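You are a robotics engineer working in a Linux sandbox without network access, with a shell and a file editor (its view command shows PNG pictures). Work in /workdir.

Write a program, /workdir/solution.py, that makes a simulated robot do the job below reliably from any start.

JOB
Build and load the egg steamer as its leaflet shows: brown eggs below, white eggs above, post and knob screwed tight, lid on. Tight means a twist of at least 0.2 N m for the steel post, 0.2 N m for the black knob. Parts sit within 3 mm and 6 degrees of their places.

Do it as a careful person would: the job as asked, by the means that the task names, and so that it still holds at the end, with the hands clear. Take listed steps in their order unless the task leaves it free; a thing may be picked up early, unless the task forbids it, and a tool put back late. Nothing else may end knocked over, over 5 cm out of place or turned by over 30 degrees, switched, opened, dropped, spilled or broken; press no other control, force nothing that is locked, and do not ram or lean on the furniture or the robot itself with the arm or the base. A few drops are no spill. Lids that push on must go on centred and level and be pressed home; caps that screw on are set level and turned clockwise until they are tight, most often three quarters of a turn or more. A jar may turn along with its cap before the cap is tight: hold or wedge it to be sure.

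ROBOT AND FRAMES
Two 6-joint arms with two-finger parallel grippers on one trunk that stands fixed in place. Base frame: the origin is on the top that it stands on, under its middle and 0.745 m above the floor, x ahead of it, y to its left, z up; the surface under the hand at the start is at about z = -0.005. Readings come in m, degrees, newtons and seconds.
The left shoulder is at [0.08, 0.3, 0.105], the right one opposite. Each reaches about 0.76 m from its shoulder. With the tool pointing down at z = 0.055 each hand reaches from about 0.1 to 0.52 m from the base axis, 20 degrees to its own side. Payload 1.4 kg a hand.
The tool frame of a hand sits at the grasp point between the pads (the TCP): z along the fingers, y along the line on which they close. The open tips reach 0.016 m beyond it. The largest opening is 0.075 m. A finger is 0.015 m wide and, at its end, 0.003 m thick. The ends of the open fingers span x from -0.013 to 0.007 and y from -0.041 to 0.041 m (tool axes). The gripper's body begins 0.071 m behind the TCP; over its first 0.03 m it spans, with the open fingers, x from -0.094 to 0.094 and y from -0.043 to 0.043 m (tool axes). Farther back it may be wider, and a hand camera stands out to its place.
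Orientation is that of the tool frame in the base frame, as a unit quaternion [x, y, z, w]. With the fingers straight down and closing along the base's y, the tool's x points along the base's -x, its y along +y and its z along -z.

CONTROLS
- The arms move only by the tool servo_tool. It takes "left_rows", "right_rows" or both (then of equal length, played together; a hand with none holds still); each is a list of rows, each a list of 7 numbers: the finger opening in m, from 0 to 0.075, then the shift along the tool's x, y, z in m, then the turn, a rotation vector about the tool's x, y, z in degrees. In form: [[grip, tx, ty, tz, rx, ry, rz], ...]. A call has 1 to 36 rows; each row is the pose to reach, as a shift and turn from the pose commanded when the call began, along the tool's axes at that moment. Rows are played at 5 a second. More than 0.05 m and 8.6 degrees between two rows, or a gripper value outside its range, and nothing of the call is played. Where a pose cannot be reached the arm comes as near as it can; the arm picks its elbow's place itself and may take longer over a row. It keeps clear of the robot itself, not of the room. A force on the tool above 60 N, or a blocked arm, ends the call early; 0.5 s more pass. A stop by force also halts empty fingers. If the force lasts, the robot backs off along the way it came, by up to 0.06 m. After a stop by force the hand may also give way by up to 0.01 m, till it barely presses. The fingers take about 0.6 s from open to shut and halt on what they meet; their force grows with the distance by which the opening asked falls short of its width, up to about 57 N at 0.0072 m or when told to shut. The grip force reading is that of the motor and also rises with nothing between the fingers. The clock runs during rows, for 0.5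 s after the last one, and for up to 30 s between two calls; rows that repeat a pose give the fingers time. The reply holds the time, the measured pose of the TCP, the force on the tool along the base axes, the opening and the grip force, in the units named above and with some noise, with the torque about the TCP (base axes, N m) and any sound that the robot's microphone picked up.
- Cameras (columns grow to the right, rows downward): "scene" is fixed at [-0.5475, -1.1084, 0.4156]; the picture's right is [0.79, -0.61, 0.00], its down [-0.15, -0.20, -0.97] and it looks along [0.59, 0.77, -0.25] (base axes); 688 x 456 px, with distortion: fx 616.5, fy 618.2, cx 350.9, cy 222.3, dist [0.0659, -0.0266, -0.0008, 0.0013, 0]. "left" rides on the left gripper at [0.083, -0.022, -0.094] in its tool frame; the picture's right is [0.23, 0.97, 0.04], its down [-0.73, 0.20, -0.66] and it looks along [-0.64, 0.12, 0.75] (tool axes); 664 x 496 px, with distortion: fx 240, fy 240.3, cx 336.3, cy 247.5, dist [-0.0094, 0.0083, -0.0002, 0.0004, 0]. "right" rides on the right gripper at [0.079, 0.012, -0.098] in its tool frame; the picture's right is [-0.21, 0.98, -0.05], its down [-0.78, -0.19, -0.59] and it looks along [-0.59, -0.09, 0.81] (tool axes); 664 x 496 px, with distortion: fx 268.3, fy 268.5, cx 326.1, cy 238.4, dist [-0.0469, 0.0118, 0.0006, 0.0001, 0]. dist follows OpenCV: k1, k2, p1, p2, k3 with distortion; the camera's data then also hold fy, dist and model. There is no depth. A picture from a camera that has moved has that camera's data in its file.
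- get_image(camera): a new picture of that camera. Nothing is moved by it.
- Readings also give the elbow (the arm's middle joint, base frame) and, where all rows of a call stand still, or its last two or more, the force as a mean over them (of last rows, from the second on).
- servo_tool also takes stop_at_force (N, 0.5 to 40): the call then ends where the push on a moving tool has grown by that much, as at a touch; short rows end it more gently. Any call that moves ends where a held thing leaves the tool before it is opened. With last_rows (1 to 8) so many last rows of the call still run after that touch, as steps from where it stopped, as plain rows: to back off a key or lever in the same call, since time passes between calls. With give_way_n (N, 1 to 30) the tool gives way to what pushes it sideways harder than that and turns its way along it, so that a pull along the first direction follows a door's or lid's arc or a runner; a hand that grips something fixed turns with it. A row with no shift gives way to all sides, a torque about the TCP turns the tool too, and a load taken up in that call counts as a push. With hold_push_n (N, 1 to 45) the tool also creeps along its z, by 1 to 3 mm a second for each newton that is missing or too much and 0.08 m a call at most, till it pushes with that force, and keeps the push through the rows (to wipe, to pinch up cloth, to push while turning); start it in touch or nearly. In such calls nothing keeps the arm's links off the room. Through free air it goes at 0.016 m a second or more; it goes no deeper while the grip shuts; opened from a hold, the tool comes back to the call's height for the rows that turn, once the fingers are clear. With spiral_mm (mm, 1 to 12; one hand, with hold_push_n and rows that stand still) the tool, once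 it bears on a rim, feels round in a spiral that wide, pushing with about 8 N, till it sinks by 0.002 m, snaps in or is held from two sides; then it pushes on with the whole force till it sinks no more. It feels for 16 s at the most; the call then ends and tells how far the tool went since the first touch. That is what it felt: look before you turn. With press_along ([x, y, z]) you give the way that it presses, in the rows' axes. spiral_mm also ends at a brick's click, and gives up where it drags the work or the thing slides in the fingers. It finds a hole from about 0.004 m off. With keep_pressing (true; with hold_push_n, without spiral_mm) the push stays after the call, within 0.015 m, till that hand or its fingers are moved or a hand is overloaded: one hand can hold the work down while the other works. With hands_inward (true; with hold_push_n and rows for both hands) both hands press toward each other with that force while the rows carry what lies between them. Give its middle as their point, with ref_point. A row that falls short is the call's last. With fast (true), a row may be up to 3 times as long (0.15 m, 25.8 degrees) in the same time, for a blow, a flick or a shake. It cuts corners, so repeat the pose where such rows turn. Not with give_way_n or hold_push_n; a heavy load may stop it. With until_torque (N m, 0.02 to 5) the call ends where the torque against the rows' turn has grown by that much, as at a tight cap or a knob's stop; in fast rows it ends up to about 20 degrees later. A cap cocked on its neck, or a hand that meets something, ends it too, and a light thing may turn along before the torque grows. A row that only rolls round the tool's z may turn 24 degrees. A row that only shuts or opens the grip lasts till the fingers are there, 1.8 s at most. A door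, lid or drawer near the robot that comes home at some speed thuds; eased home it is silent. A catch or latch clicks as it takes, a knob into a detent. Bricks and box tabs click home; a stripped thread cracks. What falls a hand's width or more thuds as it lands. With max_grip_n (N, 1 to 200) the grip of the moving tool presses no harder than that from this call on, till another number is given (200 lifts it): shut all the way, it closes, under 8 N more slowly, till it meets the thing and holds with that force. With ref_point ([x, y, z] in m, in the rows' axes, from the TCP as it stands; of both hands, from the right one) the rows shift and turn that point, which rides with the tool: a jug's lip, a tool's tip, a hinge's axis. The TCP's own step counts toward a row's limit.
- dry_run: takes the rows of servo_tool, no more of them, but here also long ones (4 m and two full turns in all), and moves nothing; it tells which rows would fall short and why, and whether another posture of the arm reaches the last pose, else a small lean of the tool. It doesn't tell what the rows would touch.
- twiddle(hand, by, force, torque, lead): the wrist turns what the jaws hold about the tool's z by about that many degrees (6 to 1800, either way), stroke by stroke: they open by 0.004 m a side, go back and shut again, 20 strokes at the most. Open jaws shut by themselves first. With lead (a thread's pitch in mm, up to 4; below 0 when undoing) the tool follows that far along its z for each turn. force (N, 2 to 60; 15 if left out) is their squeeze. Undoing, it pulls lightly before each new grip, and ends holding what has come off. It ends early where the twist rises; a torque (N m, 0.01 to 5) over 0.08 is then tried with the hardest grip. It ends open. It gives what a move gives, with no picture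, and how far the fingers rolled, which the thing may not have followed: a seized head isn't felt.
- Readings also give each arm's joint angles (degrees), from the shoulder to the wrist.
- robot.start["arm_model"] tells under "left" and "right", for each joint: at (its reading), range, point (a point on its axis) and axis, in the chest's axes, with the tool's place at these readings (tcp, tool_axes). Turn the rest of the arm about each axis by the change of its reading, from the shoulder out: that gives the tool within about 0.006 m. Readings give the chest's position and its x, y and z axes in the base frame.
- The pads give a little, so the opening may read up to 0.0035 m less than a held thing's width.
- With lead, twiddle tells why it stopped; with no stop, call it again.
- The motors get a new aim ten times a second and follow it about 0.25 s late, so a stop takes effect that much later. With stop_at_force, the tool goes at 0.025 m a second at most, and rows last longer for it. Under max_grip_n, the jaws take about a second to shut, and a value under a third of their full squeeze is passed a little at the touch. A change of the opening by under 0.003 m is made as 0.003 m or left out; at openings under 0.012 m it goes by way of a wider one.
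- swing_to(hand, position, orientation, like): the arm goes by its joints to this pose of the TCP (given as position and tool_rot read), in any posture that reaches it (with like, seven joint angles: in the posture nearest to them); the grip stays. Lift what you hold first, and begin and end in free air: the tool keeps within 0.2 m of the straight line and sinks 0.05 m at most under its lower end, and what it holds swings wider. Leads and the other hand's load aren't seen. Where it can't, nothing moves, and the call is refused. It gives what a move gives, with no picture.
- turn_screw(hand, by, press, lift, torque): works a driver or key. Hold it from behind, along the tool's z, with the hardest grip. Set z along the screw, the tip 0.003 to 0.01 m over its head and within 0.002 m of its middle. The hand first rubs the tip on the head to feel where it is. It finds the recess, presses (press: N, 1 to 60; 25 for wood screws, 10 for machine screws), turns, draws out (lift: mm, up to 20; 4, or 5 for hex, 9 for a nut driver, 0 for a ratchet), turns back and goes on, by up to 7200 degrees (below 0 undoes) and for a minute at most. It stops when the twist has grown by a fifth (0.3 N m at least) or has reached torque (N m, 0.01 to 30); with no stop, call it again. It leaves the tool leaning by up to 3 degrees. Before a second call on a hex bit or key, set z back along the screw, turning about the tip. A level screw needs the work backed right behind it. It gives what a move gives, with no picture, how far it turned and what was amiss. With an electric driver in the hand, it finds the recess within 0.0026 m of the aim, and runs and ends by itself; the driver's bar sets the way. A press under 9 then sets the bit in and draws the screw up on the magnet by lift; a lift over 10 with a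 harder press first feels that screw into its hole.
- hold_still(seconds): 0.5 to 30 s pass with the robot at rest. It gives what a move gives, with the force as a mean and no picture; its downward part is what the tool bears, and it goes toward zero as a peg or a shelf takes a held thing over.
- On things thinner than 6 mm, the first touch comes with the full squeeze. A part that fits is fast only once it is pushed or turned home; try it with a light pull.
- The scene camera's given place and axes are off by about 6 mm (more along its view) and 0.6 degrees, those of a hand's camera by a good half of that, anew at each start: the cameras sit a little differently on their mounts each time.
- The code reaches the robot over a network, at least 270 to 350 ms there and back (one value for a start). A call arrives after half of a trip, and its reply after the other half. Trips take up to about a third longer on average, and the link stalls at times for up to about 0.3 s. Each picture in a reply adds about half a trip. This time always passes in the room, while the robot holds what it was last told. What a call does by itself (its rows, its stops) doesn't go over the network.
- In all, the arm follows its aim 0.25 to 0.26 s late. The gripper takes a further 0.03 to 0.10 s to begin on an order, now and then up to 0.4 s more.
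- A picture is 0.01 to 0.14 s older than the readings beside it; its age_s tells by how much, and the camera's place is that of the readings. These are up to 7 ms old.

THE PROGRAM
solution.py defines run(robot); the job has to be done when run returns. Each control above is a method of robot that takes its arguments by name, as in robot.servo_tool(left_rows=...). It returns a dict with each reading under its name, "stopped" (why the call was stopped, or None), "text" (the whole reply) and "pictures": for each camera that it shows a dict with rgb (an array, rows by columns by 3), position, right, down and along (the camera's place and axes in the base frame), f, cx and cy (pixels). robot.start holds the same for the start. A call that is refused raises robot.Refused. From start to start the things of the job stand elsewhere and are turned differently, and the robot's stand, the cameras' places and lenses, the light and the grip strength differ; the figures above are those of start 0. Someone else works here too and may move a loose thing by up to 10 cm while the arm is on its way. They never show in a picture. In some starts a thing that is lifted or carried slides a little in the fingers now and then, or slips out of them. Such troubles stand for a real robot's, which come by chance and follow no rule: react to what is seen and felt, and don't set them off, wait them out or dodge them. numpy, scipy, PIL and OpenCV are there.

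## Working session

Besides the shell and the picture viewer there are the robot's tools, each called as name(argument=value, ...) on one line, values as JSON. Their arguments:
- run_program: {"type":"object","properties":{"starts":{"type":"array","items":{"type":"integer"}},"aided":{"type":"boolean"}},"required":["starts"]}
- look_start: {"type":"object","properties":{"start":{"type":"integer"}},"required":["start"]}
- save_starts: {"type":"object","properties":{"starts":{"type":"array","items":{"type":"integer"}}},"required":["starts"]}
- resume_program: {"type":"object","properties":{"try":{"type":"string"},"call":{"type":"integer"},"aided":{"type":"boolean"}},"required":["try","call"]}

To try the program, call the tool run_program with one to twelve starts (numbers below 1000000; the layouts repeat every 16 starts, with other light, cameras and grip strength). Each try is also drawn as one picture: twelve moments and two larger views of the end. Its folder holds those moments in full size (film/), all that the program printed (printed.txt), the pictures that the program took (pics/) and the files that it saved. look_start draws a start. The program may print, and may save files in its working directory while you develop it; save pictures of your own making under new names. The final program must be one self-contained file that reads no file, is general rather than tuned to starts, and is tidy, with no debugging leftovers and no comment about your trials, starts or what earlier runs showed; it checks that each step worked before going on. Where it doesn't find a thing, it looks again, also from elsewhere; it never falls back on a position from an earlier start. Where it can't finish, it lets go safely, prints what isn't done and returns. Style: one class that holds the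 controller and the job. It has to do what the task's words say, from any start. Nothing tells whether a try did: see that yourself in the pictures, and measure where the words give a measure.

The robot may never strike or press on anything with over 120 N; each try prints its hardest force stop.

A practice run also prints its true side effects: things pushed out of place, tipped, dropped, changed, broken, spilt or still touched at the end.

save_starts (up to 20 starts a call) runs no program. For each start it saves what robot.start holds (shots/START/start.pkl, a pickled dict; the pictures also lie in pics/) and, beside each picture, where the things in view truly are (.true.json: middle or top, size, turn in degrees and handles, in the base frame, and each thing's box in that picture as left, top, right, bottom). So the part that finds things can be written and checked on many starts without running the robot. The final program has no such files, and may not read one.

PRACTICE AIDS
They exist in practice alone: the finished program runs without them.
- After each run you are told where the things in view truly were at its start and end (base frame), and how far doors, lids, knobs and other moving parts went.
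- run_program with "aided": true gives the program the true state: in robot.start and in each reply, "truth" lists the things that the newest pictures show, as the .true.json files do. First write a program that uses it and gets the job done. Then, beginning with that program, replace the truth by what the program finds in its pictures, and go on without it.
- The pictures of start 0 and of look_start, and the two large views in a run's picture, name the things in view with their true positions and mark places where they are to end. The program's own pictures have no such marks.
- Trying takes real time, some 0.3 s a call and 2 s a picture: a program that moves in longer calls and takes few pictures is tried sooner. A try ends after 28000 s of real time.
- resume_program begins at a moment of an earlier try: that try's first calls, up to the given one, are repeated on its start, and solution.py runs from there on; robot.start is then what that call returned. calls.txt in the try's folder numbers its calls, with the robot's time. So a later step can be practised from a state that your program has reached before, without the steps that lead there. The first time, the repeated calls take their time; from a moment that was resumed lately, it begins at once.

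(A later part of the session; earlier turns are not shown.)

```bash
cd /workdir && wc -l src/* && cat src/f_move.py
```

```text
   130 src/a_geo.py
   211 src/b_shapes.py
   246 src/c_vision.py
    39 src/c_work.py
   279 src/d_state.py
   185 src/e_find.py
   152 src/f_move.py
   297 src/g_plan.py
   355 src/h_handle.py
   234 src/i_job.py
     4 src/z_run.py
  2132 total

    # ------------------------------------------------------------ moving

    def start_motion(self):
        self.aim, self.jaws, self.adrift = dict(self.q), dict(self.opening), {}
        self.ways, self.sag = ({hand: np.zeros(6) for hand in SIDE} for _ in range(2))
        self.random = np.random.default_rng(0)
        self.forget_mishaps()
        self.set_clutter(np.full(TABLE_GRID.shape[:2], 70.))
        for hand in SIDE:
            self.rest(hand)

    def forget_mishaps(self):
        """Drops the extra distance kept from the robot's body, the postures that are shunned and what dry runs told."""
        self.caution = 0
        self.barred, self.asked = ({hand: [] for hand in SIDE} for _ in range(2))

    def command(self, control, **arguments):
        self.take_reading(getattr(self.robot, control)(**arguments))
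        return self.reading

    def rest(self, hand):
        """Puts the command where the arm is, so that it is known again and presses on nothing."""
        self.aim[hand] = np.clip(self.q[hand] + self.sag[hand], JOINT_LOW, JOINT_HIGH)
        self.ways[hand], self.adrift[hand], T = np.zeros(6), False, tool_at(hand, self.aim[hand])
        try:
            self.command('swing_to', hand=hand, position=(T[:3, 3] / 1000).tolist(),
                         orientation=Rotation.from_matrix(T[:3, :3]).as_quat().tolist())
        except self.robot.Refused:
            note('ADRIFT')
            self.adrift[hand] = True

    def rows(self, hand, aims):
        moves = [untwist(T) for T in inverse(tool_at(hand, self.aim[hand])) @ tool_at(hand, np.array(aims))]
        return [np.r_[np.clip(self.jaws[hand], 0, 75) / 1000, move[:3] / 1000, move[3:] / DEG].tolist() for move in moves]

    def send(self, hand, aims, **options):
        """Plays joint commands as rows. Gives what stopped them, if anything did."""
        steps = [self.aim[hand]]
        for aim in np.clip(aims, JOINT_LOW, JOINT_HIGH):
            move = untwist(inverse(tool_at(hand, steps[-1])) @ tool_at(hand, aim))
            count = 1 + int(max(np.linalg.norm(move[:3]) / 42, np.linalg.norm(move[3:]) / (8 * DEG)))
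            steps += list(np.linspace(steps[-1], aim, count + 1)[1:])
        for part in np.array_split(steps[1:], 1 + len(steps) // 36):
            reply = self.command('servo_tool', **{hand + '_rows': self.rows(hand, part)}, **options)
            self.aim[hand] = part[-1]
            trouble = cut_short(reply)
            if trouble:
                note('STOPPED', self.q[hand] / DEG, self.q[OTHER[hand]] / DEG)
                self.rest(hand)
                if reply['stopped'] or 'meet' in trouble or np.abs(self.q[hand] - part[-1]).max() > 12 * DEG:
                    return trouble
        return ''

    def play(self, hand, aims, **options):
        """Plays joint commands. It cuts short an end that the robot's guard bars, and backs off if it is stopped."""
        way, trouble = np.vstack([self.aim[hand], aims]), self.send(hand, aims, **options)
        if 'meet' in trouble and np.abs(self.q[hand] - way[-1]).max() < 10 * DEG:
            trouble = self.send(hand, way[-1:], **options)
        if trouble:
            reached = np.abs(way - self.q[hand]).max(1).argmin()
            self.send(hand, way[max(reached - 4, 0):max(reached, 1)][::-1])
            self.caution += 3 * ('meet' in trouble)
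            self.give_up(hand, f'was stopped: {trouble}')

    def give_up(self, hand, reason):
        self.barred[hand].append(self.q[hand])
        raise RuntimeError(f'the {hand} hand {reason}')

    def aims(self, hand, path, push=0):
        """Joint commands that lead through these readings, allowing for friction, the load and a push down in newtons."""
        aims, last, load = [], self.q[hand], self.held(hand)
        weight = load.hold.weight * self.scale ** 3 if load else 0
        centre = carry(inverse(self.tool(hand)), self.middle(load)) if load else np.zeros(3)
        for q in path:
            moving, J = np.abs(q - last) > 0.5 * DEG, jacobian(hand, q)
            self.ways[hand], last = np.where(moving, np.sign(q - last), self.ways[hand]), np.where(moving, q, last)
            torques = (weight - push) * J[2] + weight * np.cross(tool_at(hand, q)[:3, :3] @ centre, Z) @ J[3:]
            aims.append(q + self.sag[hand] + self.ways[hand] * DRAG + torques / STIFFNESS)
        return aims

    def trace(self, hand, path, push=0):
        self.play(hand, self.aims(hand, path, push))
        if np.abs(self.q[hand] - path[-1]).max() > 9 * DEG:
            self.rest(hand)
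            self.give_up(hand, 'did not get where it was sent')

    def glide(self, hand, T, step=8, push=0):
        """Moves the tool straight to a pose; gives how far it ends from there."""
        here = self.tool(hand)
        move = untwist(inverse(here) @ T)
        count = 1 + int(max(np.linalg.norm(move[:3]) / step, np.linalg.norm(move[3:]) / (4 * DEG)))
        self.trace(hand, self.joints(hand, np.array([here @ twist(move * (i + 1) / count) for i in range(count)])), push)
        note('glide', self.tool(hand)[:3, 3] - T[:3, 3], 'dq', (self.q[hand] - self.joints(hand, T)) / DEG, 'F', self.reading[hand + '_contact_force'])
        return self.tool(hand)[:3, 3] - T[:3, 3]

    def approach(self, hand, T):
        """Comes down on a pose with a run-up of every joint, so that friction always holds each back the same way."""
        q, run_up, load = self.joints(hand, T), RUN_UP.copy(), self.held(hand)
        J, lever = jacobian(hand, q), (self.where(load) - self.tool(hand))[:3, 3] if load else np.zeros(3)
        drift = (J[:3] + np.cross(J[3:], lever, axis=0))[:2]
        run_up[3:5] = np.clip(np.linalg.solve(drift[:, 3:5], -drift @ run_up), -4 * DEG, 4 * DEG)
        self.trace(hand, q + np.outer([1, 1, 0.65, 0.3, 0], run_up))
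        note('approach', self.tool(hand)[:3, 3] - T[:3, 3], 'dq', (self.q[hand] - q) / DEG, 'sag', self.sag[hand] / DEG, 'F', self.reading[hand + '_contact_force'])
        return self.tool(hand)[:3, 3] - T[:3, 3]

    def settle(self, hand, T, within=0.6):
        """Brings the tool to a pose in free air and learns how far the joints fall short there."""
        sag = self.sag[hand]
        for _ in range(5):
            miss = self.approach(hand, T)
            if miss[2] > 2.5 and self.reading[hand + '_contact_force'][2] > 8:
                self.sag[hand] = sag
                self.give_up(hand, 'touches something')
            self.sag[hand] = np.clip(self.sag[hand] + 0.85 * (self.joints(hand, T) - self.q[hand]), -2 * DEG, 2 * DEG)
            if level(miss) < within and abs(miss[2]) < 2 * within:
                break

    def set_jaws(self, hand, opening, force=200):
        self.jaws[hand] = opening
        self.play(hand, [self.aim[hand]] * 3, max_grip_n=force)

    def shut(self, hand, force=200):
        """Closes the jaws slowly till they touch, so that nothing is jolted, and then squeezes."""
        note('before', p := self.tool(hand)[:3, 3])
        self.set_jaws(hand, 0, 5)
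        note('touch', self.opening[hand], self.reading[hand + '_grip_force'], self.tool(hand)[:3, 3] - p)
        self.set_jaws(hand, 0, force)
        note('squeeze', self.opening[hand], self.reading[hand + '_grip_force'], self.tool(hand)[:3, 3] - p)

    def let_go(self, hand, opening):
        """Takes the strain off the arm, so that it doesn't jump, and opens the jaws."""
        self.ways[hand] = np.zeros(6)
        self.trace(hand, [self.q[hand]] * 2)
        self.set_jaws(hand, opening)

    def lead(self, hand, goal):
        self.trace(hand, [*self.find_path(hand, goal), goal])
        if self.adrift[hand]:
            self.rest(hand)

    def parked(self, hand):
        return np.abs(self.q[hand] - posture(hand, *PARKED)).max() < 5 * DEG

    def travel(self, hand, goal):
        """Takes a hand to a posture, with the other one out of its way."""
        self.park(OTHER[hand])
        self.lead(hand, goal)

    def park(self, hand):
        if not self.parked(hand):
            self.lead(hand, posture(hand, *PARKED))
```

```bash
cd /workdir && cat src/c_work.py src/d_state.py
```

```text
# ---------------------------------------------------------------- how the arms move and the parts are held

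DRAG = np.array([0.25, 0.5, 0.4, 0.3, 0.3, 0.3]) * DEG
RUN_UP = np.array([1.1, -1.8, -1.5, 0, 0, 1.3]) * DEG
STIFFNESS = np.array([80, 80, 80, 10, 10, 10]) * 1000
YAWS = np.arange(0, 360, 12) * DEG
LEANS = np.array([-125, -110, -90, -70, -60, -50, -42, -34, -25, -16, -8,
                  0, 8, 16, 24, 32, 40, 46, 52, 58, 64, 75, 90, 110]) * DEG
PARKED = (-60, 150, 240, 0, 26)
SURVEY = [(0, 300, 220, 0, 22, 0), (40, 260, 220, 0, 22, 0), (50, 220, 160, 20, 2, 75), (55, 200, 160, 90, 0, 75),
          (-25, 230, 160, 85, 0, 75), (0, 220, 135, 0, -6, 0), (40, 230, 160, -85, 0, 75), (-25, 220, 170, -85, 10, 75),
          (-25, 250, 200, -25, 20, 0)]
SEARCH_SPOTS = [(x, y, 0) for x in (560, 120, 340) for y in (-440, -150, 150, 440)] + [(-40, -430, 0), (-40, 430, 0)]
MOST_LEAN = 72 * DEG
HEADROOM = 65
TIGHT = 0.2
ATTEMPTS = 7


def hold(points, depth, width, spare, force, weight, hover, entry, leeway=2.2):
    """Points of a part that may go between the pads and how far beyond the TCP, the jaws' figures, the part's
    rough weight in newtons, and how high the hand hovers over a grasp and the part over its seat."""
    return SimpleNamespace(points=np.array(points, float), depth=depth, width=width, spare=spare, force=force,
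                           weight=weight, hover=hover, entry=entry, leeway=leeway)


HOLDS = {
    'rack': hold([(0, 0, 11.5)], 8.5, 20, 23, 30, 0.35, 25, 36),
    'post': hold([(0, 0, 38)], 10, 17, 22, 45, 0.65, 45, 22),
    'knob': hold([(0, 0, 11)], 8.5, 22.6, 22, 30, 0.1, 30, 22),
    'collar': hold([(0, 65.2, 62), (0, -65.2, 62)], 8.5, 2.8, 24, 45, 1.5, 32, 108),
    'lid': hold([(0, 0, 70.5)], 8.5, 26.2, 22, 45, 1.25, 25, 58),
    'egg': hold([(0, 0, -2)], 5, 41.6, 17, 18, 0.5, 48, 24),
    'egg any way round': hold([(0, 0, 0)], 7, 48, 24, 18, 0.5, 48, 24, 9),
}
SEAT_HEIGHTS = {'lower rack': 32.9, 'post': 47.5, 'collar': 31.8, 'upper rack': 100, 'knob': 115, 'lid': 68.6, 'egg': 19.8}
STUD, SKIRT = 9.5, 7


# ---------------------------------------------------------------- the controller and the job

def spread(shift, degrees):
    """Covariance of a pose from its standard deviations."""
    return np.diag(np.r_[np.ones(3) * shift, np.ones(3) * degrees * DEG] ** 2)


def flex(hand, q):
    """How far the joints give under the hand's weight without their motors noticing."""
    levers = carry(tool_at(hand, q), np.array([-30, 0, -90]))[..., None, :] - arm_points(hand, q)
    out, aside, _ = np.moveaxis(levers @ about(Z, q[..., 0])[..., :3, :3], (-1, -2), (0, 1))
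    return np.stack([0 * out[0], 1.05 * out[0], -0.3 * out[1], 2.45 * out[2],
                     -3 * aside[3] * np.cos(q[..., 1:4].sum(-1)), 0 * out[0]], -1) * DEG / 500


def jacobian(hand, q):
    """Shift and turn of the tool, in the base's axes, for each joint."""
    T = tool_at(hand, q)
    return np.kron(np.eye(2), T[:3, :3]) @ np.array([untwist(inverse(T) @ tool_at(hand, q + step)) * 1e6
                                                     for step in np.eye(6) * 1e-6]).T


def cut_short(reply):
    """Why a call ended before its last row, if it did."""
    return reply['stopped'] or next((reply[key] for key in reply if 'out of reach' in key), None)


def arm_doubt(hand):
    """Covariance of the stand's pose and the joints' zeros, which together leave the tool about right at home."""
    mix = np.eye(12)
    mix[:3, 6:] = -jacobian(hand, HOME)[:3]
    return mix @ np.diag(np.r_[2, 2, 2, np.array([0.4, 0.4, 0.2, 0.6, 0.3, 0.3, 2.8, 2.2, 2.6]) * DEG] ** 2) @ mix.T


HOME = np.array([0, 25, 75, 80, 0, 0]) * DEG
SWAY = np.array([0.14, 0.09, 0.07, 0.12, 0.1, 0.1]) * DEG
KEPT_VIEWS = 20
REACHES = (12, 8, 8, 5, 5, 3, 3, 2, 1.5, 1.5)


class EggSteamerJob:
    """Keeps one Kalman estimate of the arms' errors and the parts' poses, and works from it."""

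    def __init__(self, robot):
        self.robot = robot
        self.reading, self.q, self.opening = {}, {}, {}
        self.take_reading(robot.start)
        self.value, self.covariance = {}, np.zeros((0, 0))
        self.add_unknown('table', [-5.], [[5. ** 2]])
        self.add_unknown('scale', [1.04], [[0.06 ** 2]])
        self.mount, self.sways, self.serial = {}, {}, itertools.count()
        self.casts = dict.fromkeys(SIDE, np.ones(3))
        self.first_views = {hand: make_view(hand, robot.start['pictures'][hand]) for hand in SIDE}
        for hand in SIDE:
            self.mount[hand] = inverse(tool_at(hand, self.q[hand])) @ self.first_views[hand].given
            self.add_unknown((hand, 'mount'), np.zeros(6), spread((2.2, 2.2, 5), 0.35))
            self.add_unknown((hand, 'arm'), np.r_[-1, 0, -2.8, 0, -0.9 * DEG, np.zeros(7)], arm_doubt(hand))
            self.sways[hand] = [(next(self.serial), self.q[hand])]
            self.add_unknown(self.sways[hand][0][0], np.zeros(6), np.diag(SWAY ** 2))
        self.things, self.base, self.errand, self.latest, self.search_spots = [], None, None, None, SEARCH_SPOTS
        self.start_motion()

    def take_reading(self, reply):
        self.reading = reply
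        for hand, side in SIDE.items():
            a = reply[hand + '_joint angles']
            axes = tool_at(hand, np.array([-side * a[0], a[1], a[3], a[4], side * (90 - a[5]), -side * a[6]]) * DEG)[:3, :3]
            self.q[hand] = joints_for(hand, pose(np.multiply(reply[hand + '_position'], 1000), axes))
            self.opening[hand] = 1000 * reply[hand + '_gripper_width']

    # ------------------------------------------------------------ the estimate

    @property
    def scale(self):
        return self.value['scale'][0]

    @property
    def table(self):
        return self.value['table'][0]

    def slots(self, *names):
        ends = dict(zip(self.value, np.cumsum([len(v) for v in self.value.values()])))
        return np.concatenate([np.arange(ends[name] - len(self.value[name]), ends[name]) for name in names])

    def drop_unknown(self, name):
        if name in self.value:
            gone = self.slots(name)
            self.covariance = np.delete(np.delete(self.covariance, gone, 0), gone, 1)
            del self.value[name]

    def add_unknown(self, name, value, covariance):
        self.drop_unknown(name)
        self.value[name] = np.array(value, float)
        self.covariance = np.pad(self.covariance, (0, len(value)))
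        self.loosen(name, covariance)

    def loosen(self, name, covariance):
        self.covariance[np.ix_(self.slots(name), self.slots(name))] += covariance

    def snapshot(self):
        return {name: value.copy() for name, value in self.value.items()}, self.covariance.copy()

    def kept_sway(self, hand, q):
        """The share of the joints' latest play and flex that still holds in another posture."""
        way = np.linalg.norm(q - self.sways[hand][-1][1], axis=-1, keepdims=True)
        return np.exp(-way / (25 * DEG))

    def renew_sway(self, hand):
        old, new, kept = self.sways[hand][-1][0], next(self.serial), self.kept_sway(hand, self.q[hand])
        if kept > 0.99:
            return
        self.add_unknown(new, kept * self.value[old], np.zeros((6, 6)))
        self.covariance[self.slots(new)] = kept * self.covariance[self.slots(old)]
        self.covariance[:, self.slots(new)] = kept * self.covariance[:, self.slots(old)]
        self.loosen(new, (1 - kept ** 2) * np.diag(SWAY ** 2))
        self.loosen((hand, 'arm'), (1 - kept) * np.diag(np.r_[[0.1] * 3, [0.015 * DEG] * 9] ** 2))
        self.sways[hand].append((new, self.q[hand]))
        if len(self.sways[hand]) > KEPT_VIEWS:
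            self.drop_unknown(self.sways[hand].pop(0)[0])

    def tool(self, hand, q=None, sway=None):
        """Where the tool truly is at these joint readings."""
        q = self.q[hand] if q is None else q
        if sway is None:
            sway = self.kept_sway(hand, q) * self.value[self.sways[hand][-1][0]]
        return self.stand(hand) @ tool_at(hand, q + self.value[hand, 'arm'][6:] + sway + flex(hand, q))

    def stand(self, hand):
        return pose(SHOULDER[hand]) @ twist(self.value[hand, 'arm']) @ pose(-SHOULDER[hand])

    def joints(self, hand, T):
        """The joint readings at which the tool truly is at this pose."""
        q = joints_for(hand, inverse(self.stand(hand)) @ T) - self.value[hand, 'arm'][6:]
        q -= flex(hand, q)
        return q - self.kept_sway(hand, q) * self.value[self.sways[hand][-1][0]]

    def camera(self, view):
        return self.tool(view.camera, view.q, self.value[view.sway]) @ self.lens_mount(view.camera)

    def lens_mount(self, hand):
        return self.mount[hand] @ twist(self.value[hand, 'mount'])

    def frame(self, bearer):
        if bearer == 'table':
            return pose(Z * self.table)
        return self.tool(bearer) if isinstance(bearer, str) else self.where(bearer)

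    def where(self, thing):
        change = self.value[thing.key]
        return self.frame(thing.bearer) @ pose(thing.pose[:3, 3] + change[:3], turn(change[3:]) @ thing.pose[:3, :3])

    def put(self, thing, bearer, T, covariance, pivot=None):
        """Notes that a thing is at pose T and goes with the table, a hand or another thing."""
        thing.bearer, thing.pose = bearer, inverse(self.frame(bearer)) @ T
        lever = np.eye(6)
        if pivot is not None:
            lever[:3, 3:] = np.cross(np.eye(3), thing.pose[:3, 3] - pivot).T
        self.add_unknown(thing.key, np.zeros(6), lever @ covariance @ lever.T)

    def unknowns_of(self, bearer):
        if bearer == 'table':
            return ['table']
        if isinstance(bearer, str):
            return [(bearer, 'arm'), self.sways[bearer][-1][0]]
        return [bearer.key] + self.unknowns_of(bearer.bearer)

    def linearise(self, model, names):
        """A model's pose and scale, and their slopes by the whole estimate."""
        M, scale = model()
        back, slopes = inverse(M), np.zeros((7, len(self.covariance)))
        for name in set(names):
            for i, slot in enumerate(self.slots(name)):
                self.value[name][i] += 1e-5
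                moved, grown = model()
                self.value[name][i] -= 1e-5
                D = back @ moved
                slopes[:, slot] = np.array([*D[:3, 3], D[2, 1], D[0, 2], D[1, 0], grown - scale]) * 1e5
        return M, scale, slopes

    def learn(self, model, names, fit, floor):
        """Iterated Kalman step with an outline fit; the floor is what the fit itself may be off by."""
        values, vectors = np.linalg.eigh(fit.information)
        root = (vectors * np.sqrt(np.maximum(values, 1e-9))).T
        wanted, noise = np.linalg.solve(root.T, fit.pull), np.eye(7) + root @ floor @ root.T
        start = np.concatenate(list(self.value.values()))
        change, cuts = np.zeros(len(start)), np.cumsum([len(v) for v in self.value.values()])[:-1]
        for _ in range(3):
            M, scale, slopes = self.linearise(model, names)
            H = root @ slopes
            miss = wanted - root @ np.r_[untwist(inverse(fit.pose) @ M), scale - fit.scale] + H @ change
            gain = np.linalg.solve(H @ self.covariance @ H.T + noise, H @ self.covariance).T
            step, change = gain @ miss - change, gain @ miss
            self.value = dict(zip(self.value, np.split(start + change, cuts)))
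            if np.abs(slopes @ step)[3:6].max() < 0.5 * DEG:
                break
        self.covariance -= gain @ (H @ self.covariance)
        self.covariance = (self.covariance + self.covariance.T) / 2

    # ------------------------------------------------------------ seeing

    def view(self, hand):
        view = make_view(hand, self.robot.get_image(camera=hand)['pictures'][hand])
        for arm in SIDE:
            self.renew_sway(arm)
        view.q, view.sway, view.opening = self.q[hand], self.sways[hand][-1][0], self.opening[hand]
        view.free, view.cast = gripper_mask(view, self.lens_mount(hand), view.opening), self.casts[hand]
        return view

    def sight_fingers(self, views):
        """Finds how a camera sits on its hand from the fingers in pictures that share one opening."""
        hand, lines = views[0].camera, finger_outline(views[0].camera, views[0].opening)
        view = make_view(hand, dict(views[0].picture, rgb=np.mean([v.picture['rgb'] for v in views], 0)))

        def model():
            return inverse(self.lens_mount(hand)), 1.0

        floor = np.diag(np.r_[[0.15] * 3, [0.1 * DEG] * 3, 1e-4] ** 2)
        M, scale, slopes = self.linearise(model, [(hand, 'mount')])
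        fit = fit_outline(view, M, scale, lambda N, _: lines[in_picture(view, project(view, carry(N, lines[:, :3])))],
                          slopes @ self.covariance @ slopes.T + floor, (24, 16, 12, 8, 5, 3, 2, 1.5))
        if fit and fit.support > 0.5:
            self.learn(model, [(hand, 'mount')], fit, floor)

    def visible_lines(self, view, thing):
        """A function that gives the thing's unhidden outline for a pose in the camera's frame."""
        camera, here = self.camera(view), self.where(thing)
        sight = unit(here[:3, 3] - camera[:3, 3])
        screens = [(pose(-shoulder) @ camera, [(0, 40, -105, 45)]) for shoulder in SHOULDER.values()
                   if rod_gap(shoulder, camera[:3, 3], here[:3, 3], 190) < 0]
        for other in self.things:
            there = self.where(other)
            if other is not thing and np.linalg.norm(np.cross(there[:3, 3] - camera[:3, 3], sight)) < 190:
                screens.append((inverse(there) @ camera, SHAPES[other.kind]['solids']))

        def visible(M, scale):
            lines = outline(thing.kind, inverse(M)[:3, 3] / scale)
            points = carry(M, lines[:, :3] * scale)
            shown = in_picture(view, project(view, points)) & (points[:, 2] > 20)
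            for into, solids in screens:
                shown &= ~hidden(carry(into, points) / scale, into[:3, 3] / scale, solids, -1)
            visible.share = shown.mean()
            return lines[shown]

        return visible

    def measure(self, view, thing, start=None, widely=False):
        """Fits a thing's outline in a picture, near where it is thought to be."""
        def model():
            return inverse(self.camera(view)) @ self.where(thing), self.scale

        names = ['scale', (view.camera, 'arm'), (view.camera, 'mount'), view.sway] + self.unknowns_of(thing)
        visible = self.visible_lines(view, thing)
        lines = visible(*model())
        if len(lines) < 12:
            return None
        M, scale, slopes = self.linearise(model, names)
        blur = np.linalg.norm(M[:3, 3]) / view.focus[0]
        size = np.linalg.norm(np.ptp(lines[:, :3], axis=0)) / 2
        floor = np.diag(np.r_[[0.3 * blur] * 3, [0.4 * blur / size] * 3, 0.4 * blur / size] ** 2)
        prior = slopes @ self.covariance @ slopes.T + floor
        rows = edge_gaps(view, M, scale, lines, 1)[2]
        doubt = 2.5 * np.sqrt(((rows @ prior) * rows).sum(1).max())
        starts = [(start, doubt + 3 if start is None else 6)]
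        if thing.kind == 'post' and doubt * blur > 2:
            across = unit(np.cross(inverse(M)[:3, 3], Z))
            starts += [(M @ pose(across * shift), 4) for shift in (-6, -3, 0, 3, 6)]
        if widely:
            variances, ways = np.linalg.eigh(prior[:3, :3])
            starts += [(M @ pose(ways[:, 1:] @ (np.sqrt(variances[1:]) * spot)), 10)
                       for radius in (0.8, 1.8) for spot in ring(radius, 0, 8)[:, :2]]
        fits = [fit_outline(view, M, scale, visible, prior, [r for r in REACHES if r < widest], start)
                for start, widest in starts]
        fit = max(filter(None, fits), key=lambda fit: fit.support - 0.01 * fit.strain, default=None)
        if fit:
            fit.share, fit.blur = visible.share, blur
            fit.accept = lambda: self.learn(model, names, fit, floor)
        return fit
```

```bash
cd /workdir && cat src/h_handle.py
```

```text
    # ------------------------------------------------------------ looking round

    def tour(self):
        """Pictures the table with both hands, and finds on the way how their cameras sit and how they tint things."""
        views = []
        for hand in SIDE:
            for *figures, self.jaws[hand] in SURVEY:
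                self.travel(hand, posture(hand, *figures))
                views.append(self.view(hand))
            self.park(hand)
            own = views[-len(SURVEY):]
            self.sight_fingers([view for view in own if view.opening > 70])
            self.sight_fingers([view for view in own if view.opening < 5])
            self.casts[hand] = self.casts[hand] * colour_cast(own)
            for view in own:
                view.free, view.cast = gripper_mask(view, self.lens_mount(hand), view.opening), self.casts[hand]
        return views

    def survey(self):
        views = self.tour()
        self.base = self.base or self.find_base(views)
        if not self.base:
            for spot in np.array(SEARCH_SPOTS, float):
                self.base = self.base or self.find_base(self.look_about(spot, 120, 2))
            raise RuntimeError('the steamer base did not show at first sight')
        self.seek_missing(views)
        heights = self.map_clutter(views)
        views.clear()
        self.set_clutter(heights)
        for name, count in KIT.items():
            while len(self.named(name)) < count and self.search(name, SEARCH_SPOTS):
                pass

    def vantage(self, spot, radius, earlier, low):
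        """Pictures the area about a spot from where a hand sees it well, and otherwise than earlier views did."""
        area, options = spot + np.vstack([ring(radius * share, 0, 8)[:, :3] for share in (0.3, 1)]), []
        for hand in SIDE:
            inward, lens = -SIDE[hand] * bearing(spot - SHOULDER[hand]) / DEG, self.first_views[hand]
            figures = self.random.uniform([inward - 40, 170, 70, -90, -15], [inward + 40, 520, 270, 90, 70], (1500, 5))
            q = posture(hand, *figures.T)
            q = q[leeway(q) > 4]
            cameras, lens.free = self.tool(hand, q) @ self.lens_mount(hand), gripper_mask(lens, self.lens_mount(hand), 75)
            seen, sights = carry(inverse(cameras), area), cameras[:, :3, 3] - spot
            clear = np.all([rod_gap(top - 30 * Z, cameras[:, None, :3, 3], area, 55) > 0 for top in SHOULDER.values()], 0)
            merits = (in_picture(lens, project(lens, seen)) & (seen[..., 2] > 20) & clear).mean(1) ** 2
            merits *= (self.room(hand, q, 30 if low else HEADROOM) > 26) / (np.linalg.norm(sights, axis=1) + 60)
            merits *= level(unit(sights)) ** (2 * low) * (0.1 if self.held(hand) else 1) * (np.abs(q[:, 0]) < 105 * DEG)
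            for view in earlier:
                merits *= np.minimum(0.1 + np.linalg.norm(unit(sights) - unit(view.given[:3, 3] - spot), axis=1), 0.8)
            options.append((merits.max(), hand, q[merits.argmax()]))
        merit, hand, q = max(options, key=lambda option: option[0])
        if merit > 0:
            self.jaws[hand] = 0 if self.held(hand) else 75
            self.travel(hand, q)
        return self.view(hand)

    def look_about(self, spot, radius, count, low=False):
        views = []
        for _ in range(count):
            views.append(self.vantage(spot, radius, views, low))
        return views

    def search(self, name, spots):
        """Looks for one more part of this name about each spot in turn, and harder where it was last seen."""
        for spot in np.array(spots, float):
            likely = tuple(spot) not in SEARCH_SPOTS
            views, area = self.look_about(spot, 120, 2 + likely), grid_about(spot[0] + [-190, 190], spot[1] + [-190, 190])
            self.map_edges(views)
            for thing in self.seek(views, name, 1, area, leniency=0.1 * (likely and name.endswith('egg'))):
                under = level(TABLE_GRID - self.middle(thing)[:2]) < EXTENT[thing.kind] * self.scale + 12
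                self.set_clutter(np.where(under, np.minimum(self.clutter, 19 * (thing.kind == 'egg')), self.clutter))
                return thing
        return None

    def relocate(self, thing, keep=False):
        """Looks for a thing that is not where it was. If it shows nowhere near, it is forgotten or kept as an obstacle."""
        note('RELOCATE', thing.name, self.middle(thing), thing.doubts)
        if thing.bearer != 'table' and self.recheck(thing):
            thing.doubts += 1
            return
        self.things.remove(thing)
        self.search_spots = [self.middle(thing) * [1, 1, 0]] + SEARCH_SPOTS
        found = self.search(thing.name, self.search_spots[:1])
        if found:
            found.doubts = thing.doubts + (apart(self.where(found), self.where(thing)) < 10)
        elif keep:
            thing.doubts += 1
            self.things.append(thing)

    def sight(self, view, thing):
        """Updates a thing, which may have slid, from a picture. Tells if it is there, or None if that doesn't show."""
        root = thing
        while not isinstance(root.bearer, str):
            root = root.bearer
        rolls, lying = root.kind == 'egg' and root.bearer != 'table', tilt(root.pose) > 0.3
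        freedom = resting_spread(root.kind, lying) if root.bearer == 'table' else spread((4, 0.8, 4), 0.5 if rolls else 4)
        before, best, top, verdict = self.snapshot(), None, SUPPORT[thing.kind] - 0.1 * rolls, False
        for slide, handicap in ((0.3, 0), (2.5, 0.04), (8, 0.1), (9, 0.13)):
            self.loosen(root.key, freedom * (slide / 4) ** 2 + spread(0, 25 * (rolls and slide > 5)))
            fit = self.measure(view, thing, widely=slide > 8)
            if fit is None or fit.share < 0.5 or fit.support - handicap > SUPPORT[thing.kind] - 0.2:
                verdict = None
            if fit is None or fit.share < (0.15 if thing is self.base else 0.25):
                break
            note(' sight', thing.name, slide, fit.support, fit.share, fit.strain)
            if fit.support - handicap > top and fit.strain < 25:
                best, top = (fit, self.snapshot()), fit.support - handicap
            stays = fit.support > 0.5 if rolls else root is not thing and EXTENT[thing.kind] < 50
            if top > (0.88 if root.bearer == 'table' else 0.8) or (slide > 1 and stays):
                break
            if slide > 5 and not rolls and (best or fit.share < 0.5):
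                break
        self.value, self.covariance = best[1] if best else before
        if best:
            best[0].accept()
        return True if best else verdict

    def look(self, hand, *things):
        self.latest = self.view(hand)
        return [self.sight(self.latest, thing) for thing in things]

    def steamer(self):
        """The large parts of the steamer as far as it is built."""
        return [self.base] + self.seated('glass collar') + self.seated('egg rack')

    def rethink(self, views, thing, guesses):
        """Puts a thing at that guess of pose and covariance which the pictures bear out best, favouring the first."""
        merits = []
        for T, covariance in guesses:
            before = self.snapshot()
            self.put(thing, thing.bearer, T, covariance)
            merit = self.follow(views, thing, finely=True) + 0.05 * (not merits)
            merits.append(merit - (tilt(inverse(T) @ self.where(thing)) > 30 * DEG))
            self.value, self.covariance = before
        note('rethink', thing.name, np.array(merits))
        self.put(thing, thing.bearer, *guesses[np.argmax(merits)])
        return self.follow(views, thing)

    def find_steamer(self, lost=False):
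        """Finds how the steamer is turned and, if it is lost, where it has gone. Gives the pictures taken."""
        T = self.where(self.base)
        views = self.look_about(self.middle(self.base), 120 if lost else 95, 2 + lost)
        if lost:
            self.map_edges(views)
            spots = grid_about(T[0, 3] + [-150, 150], T[1, 3] + [-150, 150])
            cells = peaks(self.score_table(views, 'base', False, spots)[0], 5)
            places = [T] + [pose((*spots[cell], self.table), T[:3, :3]) for cell in cells]
            self.rethink(views, self.base, [(place, resting_spread('base', False)) for place in places])
        turned = self.where(self.base) @ about(Z, self.handle_turn(views, self.base))
        self.put(self.base, 'table', turned, resting_spread('base', False, 2))
        self.follow(views, self.base)
        return views

    def find_stance(self, views, egg):
        """Finds whether an egg stands or lies, and where its tip points."""
        upright = pose(self.where(egg)[:3, 3])
        tipped = upright @ about(Z, np.arange(8) * 45 * DEG)[:, None] @ about(Y, np.array([45, 90, 135]) * DEG)
        return self.rethink(views, egg, [(T, resting_spread('egg', T is not upright or egg.bearer != 'table'))
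                                         for T in (upright, *tipped.reshape(-1, 4, 4))])

    def recheck(self, thing):
        """Finds the steamer anew and looks from several sides at a part that should be on it. Tells if it is."""
        views = self.find_steamer(lost=True) + self.look_about(self.middle(thing), EXTENT[thing.kind], 2, low=True)
        if thing.kind == 'egg':
            support, thing.studied = self.find_stance(views, thing), True
        else:
            guesses = [(self.where(thing) @ rest, spread(1.5, 3)) for rest in rest_poses(thing.kind, False)]
            support = self.rethink(views, thing, guesses)
        note('RECHECK', thing.name, support, show_view(self, views[0]), show_view(self, views[-1]))
        return support > SUPPORT[thing.kind] - 0.1

    def study(self, thing):
        """Looks at an egg that doesn't stand from several sides, to tell its tip from its blunt end."""
        if thing.kind == 'egg' and tilt(self.where(thing)) > 12 * DEG and not thing.studied:
            self.find_stance(self.look_about(self.middle(thing), 30, 3), thing)
            thing.studied = True

    # ------------------------------------------------------------ handling

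    def inspect(self, hand, thing, close):
        """Looks at a thing and its neighbours and finds those again that have gone. Tells if all was in place."""
        near = [other for other in self.things if other.bearer == 'table' and other not in (thing, self.base)
                and not other.doubts and apart(self.where(other), self.where(thing)) < 220]
        shown = self.look(hand, thing, *near)
        if close and not thing.doubts and thing.bearer == 'table':
            shown[0] = bool(shown[0])
        gone = [other for other, there in zip([thing] + near, shown) if there is False]
        for other in gone:
            self.relocate(other, keep=other is not thing)
        return not gone

    def grips(self, hand, thing):
        return self.opening[hand] > 0.2 * thing.hold.width

    def pick(self, plan):
        """Closes in on a thing, looking on the way, and lifts it. Tells if it is in the hand."""
        hand, thing, planned = plan.hand, plan.thing, self.where(plan.thing)
        grip = thing.hold = plan.hold
        hover, views = self.hover(thing, planned), []
        note('PICK', thing.name, hand, plan.cost, 'lean', tilt(plan.grasp @ FINGERS_DOWN) / DEG, 'RELAY' * (plan.seat.bearer == 'table'))
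        self.jaws[hand] = self.jaw_gap(thing)
        for rise in (70, 0):
            self.travel(hand, self.standoff(hand, raised(self.where(thing) @ plan.grasp, hover), rise))
            if not self.inspect(hand, thing, close=not rise):
                return False
            views.append(self.latest)
            if thing.kind == 'egg' and thing.bearer == 'table' and not rise and not thing.studied:
                self.find_stance(views, thing)
                thing.pose = thing.pose @ about(Z, untwist(inverse(self.where(thing)) @ planned)[5])
            if apart(self.where(thing), planned) > 6 or tilt(inverse(planned) @ self.where(thing)) > 10 * DEG:
                return False
        self.settle(hand, raised(self.where(thing) @ plan.grasp, hover), 2.5)
        self.glide(hand, raised(self.where(thing) @ plan.grasp, 20))
        self.settle(hand, raised(self.where(thing) @ plan.grasp, 6), 1)
        if self.look(hand, thing)[0] is not False or thing.doubts:
            self.approach(hand, self.where(thing) @ plan.grasp)
            self.shut(hand, grip.force)
        note('gripped', self.opening[hand], grip.width * self.scale, self.reading[hand + '_grip_force'])
        tool, T = self.tool(hand), self.where(thing)
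        if not self.grips(hand, thing) or abs(self.opening[hand] - grip.width * self.scale) > grip.leeway:
            self.set_jaws(hand, self.jaw_gap(thing))
            self.barred[hand].append(self.q[hand])
            self.glide(hand, raised(tool, hover))
            self.relocate(thing)
            return False
        origin = inverse(self.frame(thing.bearer)) @ T
        plan.origin = self.seat(thing.kind, thing.bearer, pose(origin[:3, 3] / self.scale, origin[:3, :3]), final=False)
        off_centre = carry(inverse(tool) @ T @ plan.grasp, grip.depth * Z)[1]
        give = spread((0.7, 0.3, 0.7), 0.3 if thing.kind == 'egg' else 1.5)
        self.put(thing, hand, pose(-off_centre * tool[:3, 1]) @ T, give, 8 * Z)
        self.lift(hand, thing, hover, aside=plan.origin.bearer == 'table' and EXTENT[thing.kind] > 50)
        self.look(hand, thing)
        return True

    def lift(self, hand, thing, height, aside):
        """Lifts a thing that was just gripped. It may first be drawn aside, out from under whatever overhangs its rim."""
        tool, others = self.tool(hand), [other for other in self.things if other is not thing]
        shifts = np.vstack([0 * Z] + [ring(radius, 0, 16)[:, :3] for radius in (6, 12, 20) if aside])
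        hulls = carry(raised(self.where(thing), np.linspace(3, height + 20, 8)), HULLS[thing.kind] * self.scale)
        points = hulls.reshape(-1, 3) + shifts[:, None]
        merits = np.minimum(self.gap_to(others, points).min(1), 9) + 0.3 * np.minimum(self.clutter_gap(points).min(1), 5)
        shift = shifts[np.argmax(merits - 0.2 * level(shifts))]
        if shift.any():
            note('DRAWN ASIDE', thing.name, shift, merits[0], merits.max())
            self.glide(hand, pose(shift + 4 * Z) @ tool, step=4)
        self.glide(hand, pose(shift + height * Z) @ tool)

    def grasp_on(self, thing):
        """The tool's pose in the frame of the thing that it holds."""
        return inverse(self.where(thing)) @ self.tool(thing.bearer)

    def has_slid(self, plan):
        now, planned = inverse(self.grasp_on(plan.thing)), inverse(plan.grasp)
        return tilt(plan.grasp @ now) > 8 * DEG or np.linalg.norm(carry(now - planned, plan.thing.hold.points.mean(0))) > 8

    def tool_for(self, plan, height):
        """The tool pose that holds a plan's thing at this height over its seat."""
        if not self.grips(plan.hand, plan.thing) or self.has_slid(plan):
            raise RuntimeError(f'the {plan.thing.name} has slipped')
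        return raised(self.frame(plan.seat.bearer) @ plan.pose, height) @ self.grasp_on(plan.thing)

    def nearest_stop(self, plan):
        """The best stop that a held thing can be taken to as it is held, or else the place that it came from."""
        stops = [(30, plan.origin), *itertools.islice(self.stops(plan.thing, plan.seat), 300)]
        grasp = self.grasp_on(plan.thing)
        return min(stops, key=lambda stop: stop[0] + self.placing(plan.hand, plan.thing, grasp, stop[1])[0])[1]

    def bring_over(self, plan, retry=True):
        """Carries a thing over its seat or, if it has slid so that it can't go there, over a stop."""
        hand, thing = plan.hand, plan.thing
        cost, T = self.placing(hand, thing, self.grasp_on(thing), plan.seat)
        if not np.isfinite(cost) and not self.has_slid(plan):
            cost, T = self.placing(hand, thing, plan.grasp, plan.seat)
        if not np.isfinite(cost):
            plan.seat = self.nearest_stop(plan)
            cost, T = self.placing(hand, thing, self.grasp_on(thing), plan.seat)
        plan.grasp, plan.pose = self.grasp_on(thing), inverse(self.frame(plan.seat.bearer)) @ T
        self.travel(hand, self.joints(hand, self.tool_for(plan, plan.seat.lift)))
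        shown = self.look(hand, thing, *self.steamer(), *(self.seated('white egg') or self.seated('brown egg')))[1:]
        if retry and plan.seat.bearer != 'table' and False in shown and True not in shown:
            note('LOST STEAMER')
            self.find_steamer(lost=True)
            self.bring_over(plan, retry=False)

    def lower(self, plan, height):
        """Brings a thing down to a height just over its seat and lines it up there by sight."""
        heavy = plan.thing.hold.weight > 1
        self.glide(plan.hand, self.tool_for(plan, min(height + 16 + 12 * heavy, plan.seat.lift)))
        if heavy:
            self.settle(plan.hand, self.tool_for(plan, height + 22), 1.5)
            self.glide(plan.hand, self.tool_for(plan, height + 12))
        self.settle(plan.hand, self.tool_for(plan, height + 1), 1)
        self.look(plan.hand, plan.thing, *self.steamer())
        self.settle(plan.hand, self.tool_for(plan, height))

    def release(self, plan):
        hand, thing, T = plan.hand, plan.thing, self.where(plan.thing)
        self.put(thing, plan.seat.bearer, T, spread(1.5, 2))
        self.let_go(hand, self.jaw_gap(thing, loosely=True))
        self.glide(hand, raised(self.tool(hand), self.hover(thing, T)))

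    def set_down(self, plan):
        """Stands or lays a thing on a bare seat."""
        self.lower(plan, 5)
        self.approach(plan.hand, self.tool_for(plan, -1.5))
        self.release(plan)

    def next_plan(self, name, seats):
        loose = [thing for thing in self.named(name) if not thing.seat]
        loose = [thing for thing in loose if thing.bearer != 'table'] or loose or [self.search(name, self.search_spots)]
        if not loose[0]:
            raise RuntimeError(f'no {name} is to be seen')
        for thing in loose:
            self.study(thing)
        plan = self.choose(loose, seats)
        if not np.isfinite(plan.cost):
            self.forget_mishaps()
            self.relocate(plan.thing, keep=True)
            raise RuntimeError(f'neither hand can take the {name}')
        return plan

    def fetch(self, name, seats):
        """Brings a part of this name over one of the seats, with a stop for a new grasp if need be."""
        for _ in range(12):
            if not any(map(self.held, SIDE)):
                self.errand = self.next_plan(name, seats)
                if not self.pick(self.errand):
                    continue
            self.bring_over(self.errand)
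            if self.errand.seat.final:
                return self.errand
            self.put_aside(self.errand)
        raise RuntimeError(f'the {name} could not be picked up')

    def put_aside(self, plan):
        self.set_down(plan)
        self.put(plan.thing, plan.seat.bearer, self.frame(plan.seat.bearer) @ plan.pose,
                 resting_spread(plan.thing.kind, tilt(plan.pose) > 0.3))
        plan.thing.studied = False

    def thread_on(self, plan, top, depth=4):
        """Pecks a part onto a stud or rim whose top it meets this high over its seat, till it sinks in."""
        self.lower(plan, top + 3)
        lead = np.zeros(3)
        for peck in range(24):
            spot = 0.45 * np.sqrt(max(0, peck - 1)) * turn(Z * 2.4 * peck)[:, 0]
            miss = self.approach(plan.hand, pose(spot + lead) @ self.tool_for(plan, top - depth))
            if miss[2] < depth / 2:
                note('PECKS', plan.thing.name, peck + 1)
                return
            lead = np.clip(lead - 0.6 * (miss + lead), -2.5, 2.5) * [1, 1, 0]
        self.glide(plan.hand, self.tool_for(plan, plan.seat.lift))
        self.find_steamer(lost=True)
        raise RuntimeError(f'the {plan.thing.name} does not go on')
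```

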